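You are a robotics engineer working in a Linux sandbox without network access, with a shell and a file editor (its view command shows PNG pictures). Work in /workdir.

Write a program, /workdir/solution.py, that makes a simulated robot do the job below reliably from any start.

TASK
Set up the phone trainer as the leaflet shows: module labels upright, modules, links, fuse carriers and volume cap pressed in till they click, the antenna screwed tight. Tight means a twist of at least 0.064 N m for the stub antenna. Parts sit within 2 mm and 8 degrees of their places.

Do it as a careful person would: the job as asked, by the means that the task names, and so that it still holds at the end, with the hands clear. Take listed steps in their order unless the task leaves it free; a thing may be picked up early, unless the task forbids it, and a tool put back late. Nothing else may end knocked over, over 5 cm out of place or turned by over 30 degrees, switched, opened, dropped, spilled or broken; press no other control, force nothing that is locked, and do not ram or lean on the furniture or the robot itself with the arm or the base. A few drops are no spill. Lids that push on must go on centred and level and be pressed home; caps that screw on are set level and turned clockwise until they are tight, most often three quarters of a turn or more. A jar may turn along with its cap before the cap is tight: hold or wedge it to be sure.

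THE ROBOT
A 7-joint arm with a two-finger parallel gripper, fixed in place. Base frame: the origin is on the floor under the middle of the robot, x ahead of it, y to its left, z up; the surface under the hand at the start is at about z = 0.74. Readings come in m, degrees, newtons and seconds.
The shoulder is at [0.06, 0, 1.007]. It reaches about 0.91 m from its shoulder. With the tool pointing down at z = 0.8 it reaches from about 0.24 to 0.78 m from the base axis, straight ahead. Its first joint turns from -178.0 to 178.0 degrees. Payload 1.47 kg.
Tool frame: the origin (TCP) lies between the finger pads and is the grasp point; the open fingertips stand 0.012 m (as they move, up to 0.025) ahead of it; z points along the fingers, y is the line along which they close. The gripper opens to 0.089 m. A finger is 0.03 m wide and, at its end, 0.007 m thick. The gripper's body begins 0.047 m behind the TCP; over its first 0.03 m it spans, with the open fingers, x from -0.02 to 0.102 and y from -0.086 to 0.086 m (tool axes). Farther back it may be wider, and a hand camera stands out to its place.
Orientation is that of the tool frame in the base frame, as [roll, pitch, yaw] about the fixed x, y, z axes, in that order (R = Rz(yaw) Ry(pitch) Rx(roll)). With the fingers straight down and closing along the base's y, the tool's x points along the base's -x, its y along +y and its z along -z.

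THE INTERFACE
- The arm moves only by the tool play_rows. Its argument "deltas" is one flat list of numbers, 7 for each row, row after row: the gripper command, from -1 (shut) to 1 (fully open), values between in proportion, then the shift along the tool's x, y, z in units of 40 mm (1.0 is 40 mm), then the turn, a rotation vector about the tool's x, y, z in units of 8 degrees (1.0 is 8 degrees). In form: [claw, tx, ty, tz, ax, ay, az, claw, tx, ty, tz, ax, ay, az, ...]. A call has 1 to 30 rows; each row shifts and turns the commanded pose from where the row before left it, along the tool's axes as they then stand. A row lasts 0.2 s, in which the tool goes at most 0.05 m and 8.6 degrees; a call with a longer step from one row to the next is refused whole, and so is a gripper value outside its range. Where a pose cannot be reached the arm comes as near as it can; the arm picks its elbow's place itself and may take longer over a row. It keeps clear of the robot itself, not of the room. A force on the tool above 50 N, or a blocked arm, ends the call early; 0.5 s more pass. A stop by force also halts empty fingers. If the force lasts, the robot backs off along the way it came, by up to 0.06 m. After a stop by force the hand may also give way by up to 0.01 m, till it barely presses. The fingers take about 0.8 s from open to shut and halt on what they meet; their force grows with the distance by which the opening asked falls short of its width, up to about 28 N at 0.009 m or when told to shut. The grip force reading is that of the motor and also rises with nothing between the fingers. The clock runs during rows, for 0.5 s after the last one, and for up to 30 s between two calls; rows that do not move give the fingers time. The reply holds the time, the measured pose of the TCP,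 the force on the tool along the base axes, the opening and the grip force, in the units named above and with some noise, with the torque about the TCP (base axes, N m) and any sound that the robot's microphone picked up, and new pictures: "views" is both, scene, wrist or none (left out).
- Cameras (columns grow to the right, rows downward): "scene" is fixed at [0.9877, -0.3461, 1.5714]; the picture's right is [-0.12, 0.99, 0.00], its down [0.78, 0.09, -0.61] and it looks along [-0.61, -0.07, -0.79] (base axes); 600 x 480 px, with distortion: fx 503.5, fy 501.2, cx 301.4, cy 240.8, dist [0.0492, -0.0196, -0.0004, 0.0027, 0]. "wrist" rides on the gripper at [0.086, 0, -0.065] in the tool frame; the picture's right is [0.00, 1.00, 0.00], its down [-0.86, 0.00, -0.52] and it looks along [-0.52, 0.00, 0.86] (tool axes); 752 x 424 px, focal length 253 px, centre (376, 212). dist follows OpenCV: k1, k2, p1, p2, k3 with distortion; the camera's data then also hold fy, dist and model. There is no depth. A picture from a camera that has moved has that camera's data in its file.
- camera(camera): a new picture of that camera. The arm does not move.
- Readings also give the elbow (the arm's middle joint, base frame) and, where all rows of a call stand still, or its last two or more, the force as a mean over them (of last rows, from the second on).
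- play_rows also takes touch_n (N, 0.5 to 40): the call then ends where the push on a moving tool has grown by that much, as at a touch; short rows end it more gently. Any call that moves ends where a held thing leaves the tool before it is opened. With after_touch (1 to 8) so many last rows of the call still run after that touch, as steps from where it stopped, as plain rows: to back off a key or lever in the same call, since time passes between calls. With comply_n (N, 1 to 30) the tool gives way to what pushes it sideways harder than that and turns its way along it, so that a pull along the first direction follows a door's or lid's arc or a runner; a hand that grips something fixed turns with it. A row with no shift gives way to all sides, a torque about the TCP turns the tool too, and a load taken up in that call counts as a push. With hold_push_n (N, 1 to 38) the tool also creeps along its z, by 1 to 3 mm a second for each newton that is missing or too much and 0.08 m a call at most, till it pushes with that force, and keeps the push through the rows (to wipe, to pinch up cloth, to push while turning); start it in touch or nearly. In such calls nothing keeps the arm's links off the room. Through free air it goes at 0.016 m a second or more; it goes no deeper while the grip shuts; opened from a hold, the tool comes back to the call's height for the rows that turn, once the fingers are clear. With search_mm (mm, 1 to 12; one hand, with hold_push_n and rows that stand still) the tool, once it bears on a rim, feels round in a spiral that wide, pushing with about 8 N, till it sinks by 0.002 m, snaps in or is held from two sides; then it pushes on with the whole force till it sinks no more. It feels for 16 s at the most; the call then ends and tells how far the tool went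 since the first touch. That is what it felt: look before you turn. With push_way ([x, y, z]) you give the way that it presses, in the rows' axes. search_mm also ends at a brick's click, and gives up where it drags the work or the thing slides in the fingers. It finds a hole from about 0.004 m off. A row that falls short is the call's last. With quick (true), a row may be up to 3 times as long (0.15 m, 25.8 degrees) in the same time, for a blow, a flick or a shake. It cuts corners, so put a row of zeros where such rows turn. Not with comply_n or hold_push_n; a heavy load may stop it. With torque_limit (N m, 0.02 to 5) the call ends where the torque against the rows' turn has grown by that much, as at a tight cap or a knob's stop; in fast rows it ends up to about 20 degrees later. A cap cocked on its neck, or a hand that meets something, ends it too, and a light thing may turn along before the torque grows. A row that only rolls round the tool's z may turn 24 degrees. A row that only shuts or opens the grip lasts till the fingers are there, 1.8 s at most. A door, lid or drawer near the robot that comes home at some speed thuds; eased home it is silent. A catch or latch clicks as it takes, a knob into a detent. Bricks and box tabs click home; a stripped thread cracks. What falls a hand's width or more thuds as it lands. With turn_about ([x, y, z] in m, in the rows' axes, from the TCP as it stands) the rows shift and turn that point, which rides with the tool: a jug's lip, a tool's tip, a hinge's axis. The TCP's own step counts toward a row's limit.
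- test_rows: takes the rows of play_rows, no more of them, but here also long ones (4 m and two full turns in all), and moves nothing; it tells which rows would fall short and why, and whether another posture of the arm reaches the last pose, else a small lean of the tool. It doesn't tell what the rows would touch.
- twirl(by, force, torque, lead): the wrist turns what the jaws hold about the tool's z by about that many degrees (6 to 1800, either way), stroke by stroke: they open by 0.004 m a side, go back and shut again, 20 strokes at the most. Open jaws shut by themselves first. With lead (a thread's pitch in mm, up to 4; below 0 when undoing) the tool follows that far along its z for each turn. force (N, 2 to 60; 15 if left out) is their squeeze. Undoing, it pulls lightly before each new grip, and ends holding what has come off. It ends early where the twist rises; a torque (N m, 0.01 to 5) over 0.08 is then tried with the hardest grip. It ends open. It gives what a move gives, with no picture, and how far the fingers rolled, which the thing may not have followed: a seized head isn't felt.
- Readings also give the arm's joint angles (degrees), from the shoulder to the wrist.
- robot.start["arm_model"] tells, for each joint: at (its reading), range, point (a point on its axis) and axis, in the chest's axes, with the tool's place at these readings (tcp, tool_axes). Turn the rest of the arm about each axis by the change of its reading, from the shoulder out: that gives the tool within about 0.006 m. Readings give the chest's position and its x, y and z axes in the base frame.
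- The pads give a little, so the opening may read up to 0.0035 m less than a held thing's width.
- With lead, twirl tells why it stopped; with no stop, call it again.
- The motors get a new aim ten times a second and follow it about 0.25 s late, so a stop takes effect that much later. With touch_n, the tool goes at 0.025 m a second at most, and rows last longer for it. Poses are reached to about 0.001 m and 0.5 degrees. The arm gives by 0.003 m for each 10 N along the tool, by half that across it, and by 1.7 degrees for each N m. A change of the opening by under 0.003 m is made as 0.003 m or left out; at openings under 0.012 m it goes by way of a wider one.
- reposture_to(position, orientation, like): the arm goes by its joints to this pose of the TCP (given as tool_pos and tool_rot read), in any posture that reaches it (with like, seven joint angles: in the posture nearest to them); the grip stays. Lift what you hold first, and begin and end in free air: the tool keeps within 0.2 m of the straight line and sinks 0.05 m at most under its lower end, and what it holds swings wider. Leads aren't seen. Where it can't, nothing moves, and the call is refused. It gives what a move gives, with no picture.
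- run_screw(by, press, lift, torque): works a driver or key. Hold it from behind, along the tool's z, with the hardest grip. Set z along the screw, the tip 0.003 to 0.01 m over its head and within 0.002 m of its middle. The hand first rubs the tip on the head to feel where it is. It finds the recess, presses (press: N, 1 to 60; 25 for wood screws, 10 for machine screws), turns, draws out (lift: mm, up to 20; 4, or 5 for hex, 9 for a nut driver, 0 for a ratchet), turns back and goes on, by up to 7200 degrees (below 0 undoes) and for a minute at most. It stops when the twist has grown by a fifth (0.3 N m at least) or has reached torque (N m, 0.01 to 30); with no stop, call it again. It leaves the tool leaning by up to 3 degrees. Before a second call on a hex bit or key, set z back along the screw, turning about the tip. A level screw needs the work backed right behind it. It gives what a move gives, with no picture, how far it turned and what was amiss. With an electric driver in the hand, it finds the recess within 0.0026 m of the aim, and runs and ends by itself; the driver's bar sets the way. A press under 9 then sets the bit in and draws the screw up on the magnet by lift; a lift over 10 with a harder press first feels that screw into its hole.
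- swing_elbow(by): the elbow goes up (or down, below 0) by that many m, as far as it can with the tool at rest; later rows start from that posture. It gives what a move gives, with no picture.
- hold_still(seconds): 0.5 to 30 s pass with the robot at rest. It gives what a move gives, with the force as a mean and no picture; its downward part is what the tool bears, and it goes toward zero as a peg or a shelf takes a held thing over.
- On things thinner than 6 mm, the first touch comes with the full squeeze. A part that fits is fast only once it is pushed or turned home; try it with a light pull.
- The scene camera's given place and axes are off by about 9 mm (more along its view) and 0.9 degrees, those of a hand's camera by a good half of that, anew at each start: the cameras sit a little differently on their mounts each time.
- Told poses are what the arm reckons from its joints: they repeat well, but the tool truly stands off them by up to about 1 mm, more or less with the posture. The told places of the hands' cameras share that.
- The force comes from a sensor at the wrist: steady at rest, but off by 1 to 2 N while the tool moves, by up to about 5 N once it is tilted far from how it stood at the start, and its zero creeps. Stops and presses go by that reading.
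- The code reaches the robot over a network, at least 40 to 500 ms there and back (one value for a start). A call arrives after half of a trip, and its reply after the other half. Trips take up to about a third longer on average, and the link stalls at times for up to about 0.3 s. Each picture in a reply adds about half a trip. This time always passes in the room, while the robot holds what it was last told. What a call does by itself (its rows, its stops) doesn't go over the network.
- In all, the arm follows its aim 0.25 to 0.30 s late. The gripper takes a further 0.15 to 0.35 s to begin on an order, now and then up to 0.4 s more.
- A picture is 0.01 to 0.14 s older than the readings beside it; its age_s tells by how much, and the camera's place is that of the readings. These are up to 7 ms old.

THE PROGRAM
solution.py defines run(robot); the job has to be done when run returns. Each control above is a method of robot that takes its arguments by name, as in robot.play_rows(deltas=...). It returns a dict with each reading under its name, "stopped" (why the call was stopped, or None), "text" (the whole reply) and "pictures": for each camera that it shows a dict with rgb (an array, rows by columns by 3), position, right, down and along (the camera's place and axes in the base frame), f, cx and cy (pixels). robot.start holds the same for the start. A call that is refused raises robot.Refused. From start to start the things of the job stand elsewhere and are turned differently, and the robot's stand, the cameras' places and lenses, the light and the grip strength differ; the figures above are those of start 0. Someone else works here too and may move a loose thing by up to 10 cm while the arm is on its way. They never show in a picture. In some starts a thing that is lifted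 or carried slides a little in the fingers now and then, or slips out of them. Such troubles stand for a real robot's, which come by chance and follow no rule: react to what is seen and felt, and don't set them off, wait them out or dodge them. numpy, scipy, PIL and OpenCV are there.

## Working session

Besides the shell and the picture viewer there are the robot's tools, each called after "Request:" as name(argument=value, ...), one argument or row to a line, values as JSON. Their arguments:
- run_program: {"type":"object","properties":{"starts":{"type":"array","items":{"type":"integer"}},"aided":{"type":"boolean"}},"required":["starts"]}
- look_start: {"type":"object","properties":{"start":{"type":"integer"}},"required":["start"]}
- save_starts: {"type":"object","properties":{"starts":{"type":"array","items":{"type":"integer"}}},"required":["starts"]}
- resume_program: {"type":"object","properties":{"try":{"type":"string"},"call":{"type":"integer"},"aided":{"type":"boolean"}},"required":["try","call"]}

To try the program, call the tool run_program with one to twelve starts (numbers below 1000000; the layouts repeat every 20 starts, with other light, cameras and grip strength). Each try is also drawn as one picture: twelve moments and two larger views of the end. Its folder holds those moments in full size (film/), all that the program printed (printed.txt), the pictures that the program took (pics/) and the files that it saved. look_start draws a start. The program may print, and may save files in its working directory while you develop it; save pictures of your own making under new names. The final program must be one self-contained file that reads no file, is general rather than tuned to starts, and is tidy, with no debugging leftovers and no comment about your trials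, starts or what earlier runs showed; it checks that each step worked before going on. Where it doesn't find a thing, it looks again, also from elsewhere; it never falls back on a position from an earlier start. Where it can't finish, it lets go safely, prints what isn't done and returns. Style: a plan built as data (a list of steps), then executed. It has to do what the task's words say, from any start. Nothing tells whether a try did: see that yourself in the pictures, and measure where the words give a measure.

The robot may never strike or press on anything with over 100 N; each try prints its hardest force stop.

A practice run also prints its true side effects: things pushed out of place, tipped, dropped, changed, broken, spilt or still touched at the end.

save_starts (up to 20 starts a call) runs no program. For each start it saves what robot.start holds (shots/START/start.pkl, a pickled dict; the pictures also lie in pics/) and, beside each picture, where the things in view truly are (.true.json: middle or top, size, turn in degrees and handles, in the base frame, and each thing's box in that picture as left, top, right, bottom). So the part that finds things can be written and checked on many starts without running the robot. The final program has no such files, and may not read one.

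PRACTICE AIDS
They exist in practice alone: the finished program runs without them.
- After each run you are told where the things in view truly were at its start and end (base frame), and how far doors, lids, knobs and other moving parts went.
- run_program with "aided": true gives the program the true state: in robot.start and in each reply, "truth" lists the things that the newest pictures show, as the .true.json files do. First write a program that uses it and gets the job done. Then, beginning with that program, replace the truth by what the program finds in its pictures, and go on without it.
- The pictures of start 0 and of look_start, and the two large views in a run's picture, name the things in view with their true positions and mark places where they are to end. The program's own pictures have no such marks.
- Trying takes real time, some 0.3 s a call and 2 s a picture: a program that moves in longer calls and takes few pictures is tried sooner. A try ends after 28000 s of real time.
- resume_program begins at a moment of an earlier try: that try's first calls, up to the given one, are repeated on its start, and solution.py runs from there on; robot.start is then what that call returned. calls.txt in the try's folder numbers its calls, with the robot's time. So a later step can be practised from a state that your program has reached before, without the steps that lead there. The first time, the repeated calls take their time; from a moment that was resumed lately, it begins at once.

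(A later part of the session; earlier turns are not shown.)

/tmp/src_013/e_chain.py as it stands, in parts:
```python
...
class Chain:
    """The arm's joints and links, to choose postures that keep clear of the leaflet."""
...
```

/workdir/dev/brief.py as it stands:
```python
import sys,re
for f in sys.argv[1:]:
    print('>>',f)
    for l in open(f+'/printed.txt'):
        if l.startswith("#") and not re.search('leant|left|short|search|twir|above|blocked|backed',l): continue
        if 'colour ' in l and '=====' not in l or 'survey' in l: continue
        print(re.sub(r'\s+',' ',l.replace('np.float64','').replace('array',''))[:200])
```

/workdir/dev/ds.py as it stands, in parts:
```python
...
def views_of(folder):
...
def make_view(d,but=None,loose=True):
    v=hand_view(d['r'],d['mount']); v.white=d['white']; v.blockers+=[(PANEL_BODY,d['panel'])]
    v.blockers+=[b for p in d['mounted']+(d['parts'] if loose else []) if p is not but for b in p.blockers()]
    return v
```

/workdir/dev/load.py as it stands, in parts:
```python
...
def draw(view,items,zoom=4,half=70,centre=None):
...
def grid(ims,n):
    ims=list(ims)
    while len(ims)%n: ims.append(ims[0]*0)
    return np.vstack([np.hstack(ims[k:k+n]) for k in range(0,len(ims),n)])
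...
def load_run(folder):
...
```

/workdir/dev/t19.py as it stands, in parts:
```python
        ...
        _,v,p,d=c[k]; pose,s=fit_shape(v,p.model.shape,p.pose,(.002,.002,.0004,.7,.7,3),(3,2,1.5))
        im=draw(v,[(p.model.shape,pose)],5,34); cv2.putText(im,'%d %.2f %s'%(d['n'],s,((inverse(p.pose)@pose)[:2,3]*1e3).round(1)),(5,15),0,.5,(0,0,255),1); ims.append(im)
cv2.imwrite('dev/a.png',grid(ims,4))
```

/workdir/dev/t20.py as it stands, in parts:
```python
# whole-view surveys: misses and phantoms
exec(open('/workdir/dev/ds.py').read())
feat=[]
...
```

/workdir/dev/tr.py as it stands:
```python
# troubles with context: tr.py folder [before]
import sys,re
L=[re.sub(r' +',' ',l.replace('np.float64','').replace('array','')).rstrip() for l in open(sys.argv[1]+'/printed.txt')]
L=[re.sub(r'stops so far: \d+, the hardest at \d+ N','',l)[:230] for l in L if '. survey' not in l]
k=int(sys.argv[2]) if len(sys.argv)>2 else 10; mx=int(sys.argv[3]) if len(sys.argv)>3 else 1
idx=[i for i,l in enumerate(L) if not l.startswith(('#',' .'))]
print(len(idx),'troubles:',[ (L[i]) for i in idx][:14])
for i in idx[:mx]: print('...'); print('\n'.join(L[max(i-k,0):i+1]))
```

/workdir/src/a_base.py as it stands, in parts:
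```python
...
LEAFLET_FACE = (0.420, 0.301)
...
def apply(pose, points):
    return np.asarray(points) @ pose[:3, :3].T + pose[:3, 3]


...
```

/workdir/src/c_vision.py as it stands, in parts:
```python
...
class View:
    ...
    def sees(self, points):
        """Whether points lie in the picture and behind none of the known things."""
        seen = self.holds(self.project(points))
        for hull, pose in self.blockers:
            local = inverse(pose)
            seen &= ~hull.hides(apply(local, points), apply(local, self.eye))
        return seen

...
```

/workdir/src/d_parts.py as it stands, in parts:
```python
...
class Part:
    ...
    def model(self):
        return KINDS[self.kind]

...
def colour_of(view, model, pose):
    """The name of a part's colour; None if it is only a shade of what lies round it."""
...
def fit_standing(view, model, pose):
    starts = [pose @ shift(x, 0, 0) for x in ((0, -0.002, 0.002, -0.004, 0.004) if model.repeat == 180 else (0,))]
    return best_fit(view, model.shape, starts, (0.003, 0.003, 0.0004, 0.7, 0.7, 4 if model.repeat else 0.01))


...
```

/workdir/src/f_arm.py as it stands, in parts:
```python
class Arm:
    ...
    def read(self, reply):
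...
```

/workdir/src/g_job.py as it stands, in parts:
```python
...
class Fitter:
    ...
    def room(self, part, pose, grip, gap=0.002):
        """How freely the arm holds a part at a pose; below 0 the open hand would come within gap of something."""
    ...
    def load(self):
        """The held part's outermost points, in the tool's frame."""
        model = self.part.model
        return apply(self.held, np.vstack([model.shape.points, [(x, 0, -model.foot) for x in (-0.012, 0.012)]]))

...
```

```bash
cd /workdir; for s in 5 7 8 9 10 11; do python dev/tr.py runs/015_start$s 0 0; done; grep -n "survey\|=====\|sight\|module:" runs/015_start10/printed.txt | sed 's/  */ /g' | awk '{ if ($0 ~ /survey/) { n=split($0,a,";"); s=""; for(i=1;i<=n;i++) if (a[i] ~ /-33[56]\.[0-9]* -[67]/) s=s a[i]; print substr($0,1,14), s } else print substr($0,1,120)}' | head -20; python - <<'E'
import re,glob
for f in sorted(glob.glob('runs/01[45]*/printed.txt')):
    out=[];n=0;step=''
    for l in open(f):
        if '=====' in l: step=' '.join(re.findall(r"'([^']*)'",l)[:2][::-1]); n+=1
        if '. held' in l:
            v=[float(x) for x in re.findall(r'-?\d+\.?\d*',l)]
            if abs(v[2])>1.5: out.append((n,step,v[2]))
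    print(f[5:16],n,out, open(f).read().count('. searched'), open(f).read().count('. parked'))
E
```

```text
0 troubles: []
2 troubles: ['red module: the part has slipped out', 'grey fuse carrier: the part does not go in']
0 troubles: []
2 troubles: ['grey fuse carrier: the part is not where it was seen', 'grey fuse carrier: the part is not where it was seen']
7 troubles: ['red module: it is not to be found within reach', 'red module: it is not to be found within reach', 'red module: it is not to be found within reach', 'red module: it is not to be found within reach', 'red module: it is not to be found within reach', 'red module: it is not to be found within reach', 'TROUBLE the red module could not be fitted']
0 troubles: []
14: . survey r 
17: . survey r 
18: . ===== 14 (2, 'module', 'orange', (-0.126, 0.062))
21: . sight orange module [-0.41 -0.01 0.03] 0.85
60: . ===== 44 (2, 'module', 'green', (-0.042, 0.062))
63: . sight green module [-0.42 -0.11 -0.24] 0.83
99: . ===== 72 (2, 'module', 'red', (0.042, 0.062))
102: . survey  
105: . survey  
108: . survey  108: . survey white modu [-335.92 -70.15] 0.94
111: . survey  111: . survey white modu [-335.92 -70.15] 0.94
114: . survey  114: . survey white modu [-335.92 -70.15] 0.94
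117: . survey  117: . survey white modu [-335.92 -70.15] 0.94
120: . survey  120: . survey white modu [-335.92 -70.15] 0.94
123: . survey  123: . survey white modu [-335.92 -70.15] 0.94
126: . survey   white modu [-335.92 -70.15] 0.94
127:red module: it is not to be found within reach
133: . survey   white modu [-335.92 -70.15] 0.94
136: . survey   white modu [-335.92 -70.15] 0.94
139: . survey   white modu [-335.92 -70.15] 0.94
014_start5/ 10 [(3, 'red module', -1.51)] 2 1
014_start6/ 20 [] 2 0
015_start10 3 [] 1 0
015_start11 20 [(7, 'purple module', -3.95), (8, 'white module', -3.56)] 2 1
015_start5/ 20 [] 4 0
015_start7/ 20 [(9, 'black link', -2.39)] 5 0
015_start8/ 20 [] 2 1
015_start9/ 20 [] 3 0
```

```bash
cd /workdir; awk '/=====/{n++} n==3' runs/015_start7/printed.txt | grep -v survey | sed 's/  */ /g; s/np.float64//g' | cut -c1-330 | head -24; python - <<'E'
import pickle
L=pickle.load(open('runs/015_start7/log.pkl','rb'))
for n,(name,k,r,p) in enumerate(L,1):
    if 'left' in r['text'] or 'thud' in r['text']: print(n,name,[l for l in r['text'].split('\n') if 'left' in l or 'heard' in l], r['stopped'])
E
cat > dev/t24.py <<'E'
exec(open('/workdir/dev/ds.py').read())
ims=[]
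for d in views_of('runs/015_start10')[:12]:
    p=[p for p in d['parts'] if p.colour=='red' and p.kind=='module'][0]
    v=make_view(d,but=p); top=apply(p.pose,p.model.shape.solids[0][1])
    if v.sees(top).mean()<.3: continue
    pose,s=fit_standing(v,p.model,p.pose); im=draw(v,[(p.model.shape,pose)],3,55)
    cv2.putText(im,'%d %.2f %s'%(d['n'],s,colour_of(v,p.model,pose)),(5,15),0,.5,(0,0,255),1); ims.append(im)
cv2.imwrite('dev/a.png',grid(ims,4))
E
python dev/t24.py
```

```text
 . ===== 72 (2, 'module', 'red', (0.042, 0.062))
#73 repo t157 [-336.3 -72.7 67.8] F [ 0.1 0.4 -0.2] w 0.0 J [-82 56 0 65 44 33 -69]
#74 play t159 [-336.4 -73.5 68.1] F [-0.6 0.2 -0.5] w 0.05 J [-82 56 0 65 43 33 -69] wrist
 . sight red module [-0.11 -0.21 0.16] 0.99
#75 play t163 [-335.9 -72.8 14. ] F [-0.1 0.6 0.1] w 0.05 J [-83 62 3 64 46 29 -73] touch_n wrist
 . around (array([-0.06, -0.22, 0.12]), (0.935625132988656)) [-0.21 -0.44 -0.05]
#76 play t165 [-335.9 -72.8 14.2] F [-0.4 0.7 0.1] w 0.036 J [-83 61 3 64 46 29 -73] wrist
 . gripped [ 0.26 0.02 -0. 0.78 1.15 -4.86] [-336.13 -69.94 -17.78] [-12.78 0.16 30.54]
#77 play t167 [-336.2 -71.8 88.2] F [-0.4 0.4 -0.7] w 0.036 J [-82 54 0 66 43 34 -68]
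#78 repo t169 [-272.8 8.1 81.8] F [-0.4 0.5 -0.3] w 0.036 J [-64 36 -20 97 74 33 -92]
#79 play t170 [-273.4 8.2 63.6] F [-0.3 0.4 -0.1] w 0.0 J [-65 38 -19 97 76 32 -94] touch_n wrist stopped in row 1: the held thing left the tool; the commanded pose is now the measured one
red module: the part has slipped out
 . recover stopped in row 1: the held thing left the tool; the commanded pose is now the measured one 0.0
#80 play t172 [-273.2 8.2 63.7] F [-0.3 0.4 0. ] w 0.0 J [-65 38 -19 97 76 32 -94]
#81 play t173 [-273.4 8.1 68.1] F [-0.4 -0.1 -0.2] w 0.0 J [-64 38 -19 97 75 32 -94]
#84 repo t176 [329.2 14.8 100.4] F [-0.3 -0.4 -0.5] w 0.0 J [-23 35 0 84 0 61 -68]
#85 play t177 [329.1 14.7 100.5] F [-0.4 -0. -0.2] w 0.0 J [-23 35 0 84 0 61 -68] wrist
#86 repo t182 [-322.4 83.7 150.5] F [-0.7 0.6 -0.3] w 0.0 J [-87 28 -1 91 19 48 -55]
#87 play t183 [-321.9 82.2 150.2] F [-0.4 0.2 -0. ] w 0.0 J [-87 28 -1 91 19 48 -54] wrist
#88 repo t186 [-273.4 -1.1 64.5] F [-0.4 0.1 0.3] w 0.0 J [-76 55 -1 55 1 69 -32]
#89 play t188 [-273.5 -1.7 64. ] F [-0.4 -0.1 -0.1] w 0.05 J [-76 56 -1 54 1 70 -32] wrist
 . sight red module [-0.31 -0.19 0.12] 0.97
#90 play t192 [-273.3 -1.5 10. ] F [-0.1 -0.4 -0.2] w 0.05 J [-76 60 -1 56 1 64 -32] touch_n wrist
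 . around (array([ 0.32, -0.17, 0.2 ]), (0.8259141184963423)) [-0.19 -0.17 -0.05]
79 play_rows ['stopped in row 1: the held thing left the tool; the commanded pose is now the measured one'] stopped in row 1: the held thing left the tool; the commanded pose is now the measured one
```

View /workdir/dev/a.png

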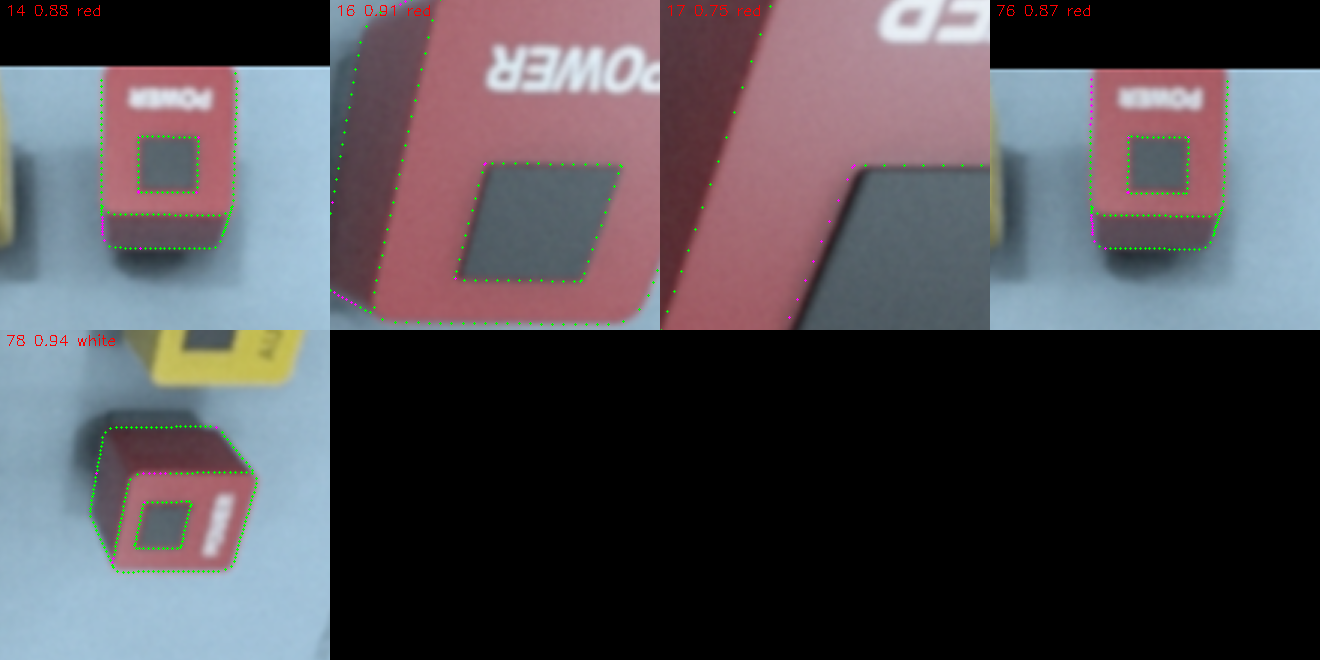

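```bash
cd /workdir; python dev/tr.py runs/015_start9 5 2 | cut -c1-200; grep survey runs/015_start9/printed.txt | tail -4 | cut -c1-250; python dev/tr.py runs/015_start7 14 2 | tail -15 | cut -c1-210; python dev/brief.py runs/015_start7 | grep -A9 "does not go in" | cut -c1-150
cat > dev/t25.py <<'E'
exec(open('/workdir/dev/load.py').read())
for s in (5,7,8,9,11):
    folder='runs/015_start%d'%s; R=load_run(folder); st=pickle.load(open(folder+'/states.pkl','rb')); d=list(st.values())[0]
    S=pickle.load(open('shots/%d/start.pkl'%s,'rb')); c=Chain(S)
    xs, ys = (np.linspace(-size / 2, size / 2, count) for size, count in zip(LEAFLET_FACE, (36, 14)))
    c.obstacle=apply(d['leaflet'],[(x,y,0) for x in xs for y in ys])
    rooms={n:c.room(np.array(r['joint angles'])) for n,r in R.items()}
    print(s,'min',[(n,round(rooms[n]*1e3)) for n in sorted(rooms,key=rooms.get)[:3]],'twirl',[round(rooms[n]*1e3) for n in R if R[n]['call'][0]=='twirl'])
E
python dev/t25.py
```

```text
2 troubles: ['grey fuse carrier: the part is not where it was seen', 'grey fuse carrier: the part is not where it was seen']
...
#489 play t834 [-127.3 -61.7 80.5] F [-0.4 0.3 -0.6] w 0.0 J [ -63 53 -1 56 0 71 -108]
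 . ===== 489 (6, 'fuse carrier', 'grey', (0.024, -0.064))
#490 repo t836 [335.2 -9.5 64. ] F [-0.2 0.1 0. ] w 0.0 J [-24 43 1 77 -1 60 -67]
#491 play t838 [334.6 -9.8 63.6] F [-0.4 0.2 -0.1] w 0.0258 J [-24 43 1 77 -1 60 -68] wrist
 . sight
grey fuse carrier: the part is not where it was seen
...
#498 repo t846 [-321.8 95.7 150.2] F [-0.6 0.3 -0.1] w 0.0258 J [-88 26 -1 94 20 47 -55]
#499 play t847 [-321.6 95.5 150.3] F [-0.6 0.4 0.2] w 0.0258 J [-87 26 -1 94 20 47 -55] wrist
#500 repo t851 [335.2 -9.1 63.4] F [-0.4 0.1 -0.2] w 0.0258 J [-23 43 1 77 -1 61 -68]
#501 play t852 [334.7 -9.4 63.2] F [-0.4 0.2 -0.2] w 0.0258 J [-24 43 1 77 0 61 -67] wrist
 . sight
grey fuse carrier: the part is not where it was seen
   . survey black volu [336.63 -70.56] 0.89; black ante [277.18  -8.34] 0.75; grey fuse [336.57  -8.64] 0.82;
   . survey black volu [336.63 -70.56] 0.89; black ante [277.18  -8.34] 0.75; grey fuse [336.57  -8.64] 0.82;
   . survey black volu [336.63 -70.56] 0.89; black ante [277.18  -8.34] 0.75; grey fuse [336.26  -8.97] 0.78;
   . survey black volu [336.63 -70.56] 0.89; black ante [277.18  -8.34] 0.75; grey fuse [336.26  -8.97] 0.78;
 . held [ 0.05 -0.13 0.15] 0.83 or [ 1.34 -0.08 0.97 -0.12 -35.73 -0.76] 0.86 0.012
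 . panel [ 0.46 -0.07 0.23 0.04 -0.94 -0.6 ] 1.0 2
#524 play t1018 [ 23.3 -73.6 49.7] F [-0.8 0.5 -0.3] w 0.012 J [-51 49 0 69 0 62 -96] touch_n wrist
 . held [ 0.04 -0.09 -0.06] 0.81 or [ 0.85 -0.12 0.49 0.19 -22.11 -0.46] 0.86 0.012
 . panel [ 0.01 0.06 0.1 -0.71 -0.95 0.29] 0.95 1
#525 play t1020 [ 23.5 -73.3 41. ] F [-1.3 0.8 0.7] w 0.012 J [-52 49 1 70 0 61 -97] touch_n TOUCH
 . inserted [-0.03 -0.28 9.93 -5.77 -6.19 -0.27]
#526 play t1022 [ 23.5 -73.1 40.8] F [-2.1 0.1 3.2] w 0.012 J [-51 48 1 71 0 60 -97]
#527 play t1023 [ 23.5 -72.6 39.9] F [-1.5 -0. 5.3] w 0.012 J [-51 48 1 71 0 60 -97]
#528 play t1024 [ 23.5 -72.6 39.5] F [-1.3 1.2 8. ] w 0.012 J [-52 48 1 71 0 59 -97]
#529 play t1026 [ 23.5 -72.9 38.6] F [-1.2 1.4 10.5] w 0.012 J [-52 48 1 72 0 59 -97]
#530 play t1028 [ 23.3 -73. 40.1] F [-2. 0.2 2. ] w 0.012 J [-51 49 1 71 0 60 -97]
#531 play t1037 [ 23.1 -71.2 39.7] F [-1.7 1. 7.1] w 0.012 J [-52 47 1 74 0 57 -97] search_mm the tool went since the first touch: [-0.0014, 0.001, -0.0002] stopped in row 5: it sank and bears again, or is held
 . searched [ -0.37 0.84 8.63 -38.91 -8.09 4.78]
grey fuse carrier: the part does not go in
grey fuse carrier: the part does not go in 
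 . recover stopped in row 5: it sank and bears again, or is held from two sides; the commanded pose is now the measured one 0.012 
 . held [ 0.04 -0.13 0.09] 0.83 or [ 0.67 -0.2 0.53 0.12 -6.4 -0.53] 0.86 0.012 
 . panel [ 0.14 -0.01 0.19 0.2 -0.8 -0.02] 1.0 2 
 . held [ 0.03 -0.08 0.1 ] 0.83 or [ 0.62 -0.14 0.53 0.2 -13.55 -0.25] 0.9 0.012 
 . panel [ 0.04 -0.16 0.19 -0.68 -0.51 0.08] 0.97 1 
 . inserted [-0.86 0.26 9.85 -0.57 -1.39 -3.79] 
#544 play t1072 [ 23.8 -74.2 36.8] F [-1.4 0.9 7.7] w 0.012 J [-51 51 1 67 -1 63 -96] search_mm the tool went since the first touch: [0.0012, -0.0006,
 . searched [-0.25 -0.32 5.66 15.13 3.85 -3.79] 
 . home fuse carrier False [-0.25 -0.32 5.66 15.13 3.85 -3.79] 
5 min [(92, 22), (80, 22), (79, 22)] twirl [59, 65]
7 min [(289, 27), (290, 28), (75, 31)] twirl [65, 87]
8 min [(65, 28), (66, 28), (204, 35)] twirl [71, 92]
9 min [(89, 20), (90, 22), (88, 22)] twirl [61, 81]
11 min [(274, 24), (275, 24), (66, 37)] twirl [62, 79]
```

```bash
cd /workdir && ls && wc -l src/*.py && cat build.sh && cat src/a_base.py src/b_shapes.py
```

```text
__pycache__
build.sh
dev
mkx.sh
pics
runs
shots
solution.py
src
start0
  138 src/a_base.py
  156 src/b_shapes.py
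  237 src/c_vision.py
  126 src/d_parts.py
   82 src/e_chain.py
  115 src/f_arm.py
  461 src/g_job.py
   42 src/z_dev.py
 1357 total
#!/bin/bash
# usage: build.sh [run call]
cd /workdir; cat src/[a-z]_*.py > solution.py
if [ -n "$1" ]; then sed -i "s/^RESUME = None/RESUME = ('$1', $2)/" solution.py; fi
python -m py_compile solution.py && wc -l solution.py
"""Sets up the phone trainer as its leaflet shows.

PLAN lists the leaflet's steps. The program finds the panel and the leaflet,
calibrates the hand camera on the panel's sockets, and then takes each step:
it finds the part, grips it, measures it in the fingers, sets it on its place
and presses it till it clicks, or screws it tight.

Poses are 4 x 4 matrices; lengths are in metres. The panel's frame lies in the
middle of its face, x along the rows and y toward the heading. A part's frame
lies in the middle of its body's underside, x along its pins and z up.
"""
import itertools
from collections import namedtuple

import cv2
import numpy as np
from scipy.optimize import least_squares
from scipy.spatial import ConvexHull
from scipy.spatial.transform import Rotation

# ---------------------------------------------------------------- the job

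Step = namedtuple("Step", "number kind colour place")

ROWS = (0.062, 0.0, -0.064)
MODULE_COLUMNS = (-0.126, -0.042, 0.042, 0.126)
LINK_COLUMNS = (-0.084, 0.0, 0.084)
FRONT_ROW = {"FUSE 1": -0.126, "KEY": -0.076, "FAULT": -0.026, "FUSE 2": 0.024, "BOOT": 0.074}
VOLUME_SHAFT = (0.130, -0.064)
ANTENNA_STUD = (0.146, 0.096)

PLAN = [
    Step(2, "module", "orange", (MODULE_COLUMNS[0], ROWS[0])),
    Step(2, "module", "green", (MODULE_COLUMNS[1], ROWS[0])),
    Step(2, "module", "red", (MODULE_COLUMNS[2], ROWS[0])),
    Step(2, "module", "blue", (MODULE_COLUMNS[3], ROWS[0])),
    Step(3, "module", "teal", (MODULE_COLUMNS[0], ROWS[1])),
    Step(3, "module", "yellow", (MODULE_COLUMNS[1], ROWS[1])),
    Step(3, "module", "purple", (MODULE_COLUMNS[2], ROWS[1])),
    Step(3, "module", "white", (MODULE_COLUMNS[3], ROWS[1])),
    *(Step(4, "link", "black", (x, y)) for y in ROWS[:2] for x in LINK_COLUMNS),
    Step(5, "link", "red", (FRONT_ROW["KEY"], ROWS[2])),
    Step(5, "link", "red", (FRONT_ROW["BOOT"], ROWS[2])),
    Step(6, "fuse carrier", "grey", (FRONT_ROW["FUSE 1"], ROWS[2])),
    Step(6, "fuse carrier", "grey", (FRONT_ROW["FUSE 2"], ROWS[2])),
    Step(7, "volume cap", "black", VOLUME_SHAFT),
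    Step(7, "antenna", "black", ANTENNA_STUD),
]

PIN_OFFSET = 0.0095
PIN_LENGTH = 0.011
PANEL_FACE = (0.330, 0.226)
PANEL_HEIGHT = 0.029
LEAFLET_FACE = (0.420, 0.301)
LEAFLET_LEAN = 30.5
MAX_OPENING = 0.089
PANEL_TINT = np.array([1.0, 0.99, 0.92])
TINT_GAIN = 4
TABLE_HEIGHT = 0.745
CLEARANCE = 0.007
LEAST_ROOM, FAIR_ROOM, AMPLE_ROOM = 0.016, 0.022, 0.055
LIGHT_PUSH, GRIP_PUSH, FIRM_PUSH = 9, 17, 40
TIGHT_TWIST, AIMED_TWIST = 0.064, 0.1
ATTEMPTS = 6
SOCKETS = np.array([
    (x + side * PIN_OFFSET, y, 0.0)
    for y, columns in zip(ROWS, (MODULE_COLUMNS + LINK_COLUMNS,) * 2 + (FRONT_ROW.values(),))
    for x in columns for side in (-1, 1)])

UP = np.array([0.0, 0.0, 1.0])


class Trouble(Exception):
    """Something did not go as planned; the step may be tried again."""


# ---------------------------------------------------------------- poses

def pose_of(rotation=np.eye(3), position=(0, 0, 0)):
    pose = np.eye(4)
    pose[:3, :3], pose[:3, 3] = rotation, position
    return pose


def shift(x, y, z):
    return pose_of(position=(x, y, z))


def turn(axis, degrees):
    return pose_of(Rotation.from_euler(axis, degrees, degrees=True).as_matrix())


def motion(six):
    """The pose for a shift and a rotation vector."""
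    return pose_of(cv2.Rodrigues(np.asarray(six[3:6], float))[0], six[:3])


def six_of(pose):
    return np.r_[pose[:3, 3], Rotation.from_matrix(pose[:3, :3]).as_rotvec()]


def inverse(pose):
    return pose_of(pose[:3, :3].T, -pose[:3, :3].T @ pose[:3, 3])


def apply(pose, points):
    return np.asarray(points) @ pose[:3, :3].T + pose[:3, 3]


def raised(pose, height):
    return shift(0, 0, height) @ pose


def level(position, yaw):
    return shift(*position) @ turn("z", yaw)


def yaw_of(pose):
    return np.degrees(np.arctan2(pose[1, 0], pose[0, 0]))


def distance(a, b):
    return np.linalg.norm(a[:3, 3] - b[:3, 3])


def angle(a, b):
    return np.degrees(np.linalg.norm(six_of(inverse(a) @ b)[3:]))


def between(a, b, share):
    rotation = a[:3, :3] @ motion(six_of(inverse(a) @ b) * share)[:3, :3]
    return pose_of(rotation, a[:3, 3] + share * (b[:3, 3] - a[:3, 3]))


def unit(vectors):
    return vectors / np.maximum(np.linalg.norm(vectors, axis=-1, keepdims=True), 1e-12)


# ---------------------------------------------------------------- shapes

def outline(length, width, radius, z, x=0.0, y=0.0, spacing=0.0015):
    """Points round a rounded rectangle, counter-clockwise."""
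    points = []
    half = np.array([length / 2 - radius, width / 2 - radius])
    corners = half * [(1, 1), (-1, 1), (-1, -1), (1, -1), (1, 1)]
    for k in range(4):
        arc = (k + np.linspace(0, 1, 9 if half.max() < 1e-6 else 3)) * np.pi / 2
        rim = radius * np.c_[np.cos(arc), np.sin(arc)]
        points.extend(corners[k] + rim[:-1])
        count = int(np.ceil(np.linalg.norm(corners[k + 1] - corners[k]) / spacing - 1e-6))
        points.extend(np.linspace(corners[k], corners[k + 1], count, endpoint=False) + rim[-1])
    points = np.array(points) + (x, y)
    return np.c_[points, np.full(len(points), z)]


def circle(radius, z, x=0.0):
    return outline(2 * radius, 2 * radius, radius, z, x)


def polygon(corners, sign):
    """Straight edges (start, end, sign) through corners, counter-clockwise; the sign is as for a Shape's marks."""
    return [(start, end, sign) for start, end in zip(corners, np.roll(corners, -1, 0))]


def sides(length, width, sign, y=0.0):
    return polygon(np.array([(1, 1), (-1, 1), (-1, -1), (1, -1)]) * (length / 2, width / 2) + (0, y), sign)


def octagon(radius, sign):
    angles = np.radians(np.arange(0, 360, 45))
    return polygon(1.07 * radius * np.c_[np.cos(angles), np.sin(angles)], sign)


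class Hull:
    """A convex body, as the planes that bound it."""

    def __init__(self, points):
        self.points = np.asarray(points, float)
        self.planes = np.unique(ConvexHull(self.points).equations.round(6), axis=0)

    def gap(self, points):
        """About how far points lie outside; below 0 they are inside."""
        return (points @ self.planes[:, :3].T + self.planes[:, 3]).max(-1)

    def hides(self, points, eye):
        """Whether the body stands between each point and the eye."""
        outside = points @ self.planes[:, :3].T + self.planes[:, 3] + 0.0002
        rate = (eye - points) @ self.planes[:, :3].T
        crossing = -outside / np.where(np.abs(rate) < 1e-12, 1e-12, rate)
        enters = np.where(rate < 0, crossing, 0.0).max(1)
        leaves = np.where(rate >= 0, crossing, 1.0).min(1)
        return np.maximum(enters, 0) < leaves


def box(xs, ys, zs):
    return Hull([(x, y, z) for x in xs for y in ys for z in zs])


class Shape:
    """A thing as upright solids (lower rim, upper rim) and marks on its top.

    A mark is an outline, how high it stands on that, and a sign: 1 where it is
    brighter than what lies round it, -1 where it is darker.
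    """

    def __init__(self, solids, marks=()):
        self.solids, self.marks = solids, marks
        self.hulls = [Hull(np.vstack(rims)) for rims in solids]
        self.points = np.vstack([hull.points for hull in self.hulls]) if solids else None

    def edges(self, eye):
        """Points on the edges seen from an eye, with their tangents, their signs and a number for each side."""
        found = []

        def add(points, tangents, sign=0):
            side = 4 * len(found) + np.round(np.arctan2(tangents[:, 1], tangents[:, 0]) / (np.pi / 2)) % 4
            found.append(np.c_[points, tangents, np.full(len(points), sign), side])

        def add_ring(ring, seen, sign=0):
            following = np.roll(ring, -1, 0)
            add((ring + following)[seen] / 2, unit(following - ring)[seen], sign)

        for lower, upper in self.solids:
            outward = np.cross(np.roll(lower, -1, 0) - lower, upper - lower)
            facing = np.sum(outward * (eye - lower), 1) > 0
            add_ring(upper, facing | (eye[2] > upper[0, 2]))
            add_ring(lower, facing | (eye[2] < lower[0, 2]))
            for k in np.flatnonzero(facing != np.roll(facing, 1)):
                count = max(int(np.linalg.norm(upper[k] - lower[k]) / 0.002), 1)
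                add(np.linspace(lower[k], upper[k], count + 2)[1:-1], np.tile(unit(upper[k] - lower[k]), (count, 1)))
        for ring, height, sign in self.marks:
            facing = np.sum(np.cross(np.roll(ring, -1, 0) - ring, UP) * (eye - ring), 1) > 0
            if eye[2] > ring[0, 2]:
                add_ring(ring, facing, sign)
                add_ring(ring + height * UP, ~facing, sign)
        found = np.vstack(found) if found else np.zeros((0, 8))
        for hull in self.hulls:
            found = found[~hull.hides(found[:, :3], eye)]
        return found[:, :3], found[:, 3:6], found[:, 6], found[:, 7].astype(int)


def prism(length, width, radius, top):
    return outline(length, width, radius, 0.0), outline(length, width, radius, top)


# top: the height of its top face; foot: how far it reaches below its underside;
# lead: how far it still has to go down when it first meets its place;
# seat: how high its underside ends over the panel; sides: its sizes along x and y;
# depth: how far the fingers may reach below its top; repeat: the turn after
# which it looks the same, 0 if it is round; pattern: the edges on its top.
Kind = namedtuple("Kind", "shape top foot lead seat sides depth repeat pattern")

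PLUG = prism(0.027, 0.012, 0.0025, 0.021)
KINDS = {
    "module": Kind(
        Shape([prism(0.036, 0.036, 0.003, 0.023)], [(outline(0.016, 0.013, 0.0002, 0.023, y=0.006), 0.001, -1)]),
        0.023, PIN_LENGTH, PIN_LENGTH, 0.0, (0.036, 0.036), 0.019, 360,
        sides(0.036, 0.036, 0) + sides(0.016, 0.013, -1, y=0.006)),
    "link": Kind(
        Shape([PLUG], [(outline(0.019, 0.0022, 0.0002, 0.021), 0.0007, 1)]),
        0.021, PIN_LENGTH, PIN_LENGTH, 0.0, (0.027, 0.012), 0.016, 180, sides(0.027, 0.012, 0) + sides(0.022, 0.003, 1)[::2]),
    "fuse carrier": Kind(
        Shape([PLUG]), 0.021, PIN_LENGTH, PIN_LENGTH, 0.0, (0.027, 0.012), 0.016, 180, sides(0.027, 0.012, 0)),
    "volume cap": Kind(
        Shape([(circle(0.011, 0.0), circle(0.0106, 0.0133))], [(circle(0.0083, 0.0135), 0.0003, 1)]),
        0.0137, 0.0, 0.01, 0.001, (0.022, 0.022), 0.010, 0, octagon(0.0083, 1) + octagon(0.011, 0)),
    "antenna": Kind(
        Shape([(circle(0.0081, 0.0), circle(0.0078, 0.0098)), (circle(0.007, 0.0098), circle(0.0042, 0.0505))]),
        0.0505, 0.0, 0.0044, 0.0026, (0.0115, 0.0115), 0.0205, 0, None),
}

PANEL = Shape([], [(outline(*PANEL_FACE, 0.001, 0.0, spacing=0.005), 0.0, 1)])
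LEAFLET = Shape([], [(outline(*LEAFLET_FACE, 0.001, 0.0, spacing=0.01), 0.0, 1)])


def fingertip(opening):
    """How far the fingertips stand ahead of the TCP."""
    return 0.025 - 0.013 * (opening / MAX_OPENING) ** 2.4


def hand_boxes(opening):
    """The hand as boxes (xs, ys, zs) in the tool's frame: two fingertips, the fingers' roots and the body."""
    half, tip = opening / 2, fingertip(opening)
    boxes = [((-0.015, 0.015), sorted((side * half, side * (half + thick))), (tip - back, tip - front))
             for thick, front, back in ((0.009, 0.0, 0.02), (0.016, 0.02, 0.045), (0.04, 0.045, 0.075))
             for side in (-1, 1)]
    return np.array(boxes + [((-0.02, 0.102), (-0.086, 0.086), (-0.09, -0.047))])


def box_gap(points, limits):
    """How far the nearest of some points is from a box."""
    return np.linalg.norm(points - np.clip(points, limits[:, 0], limits[:, 1]), axis=1).min()
```

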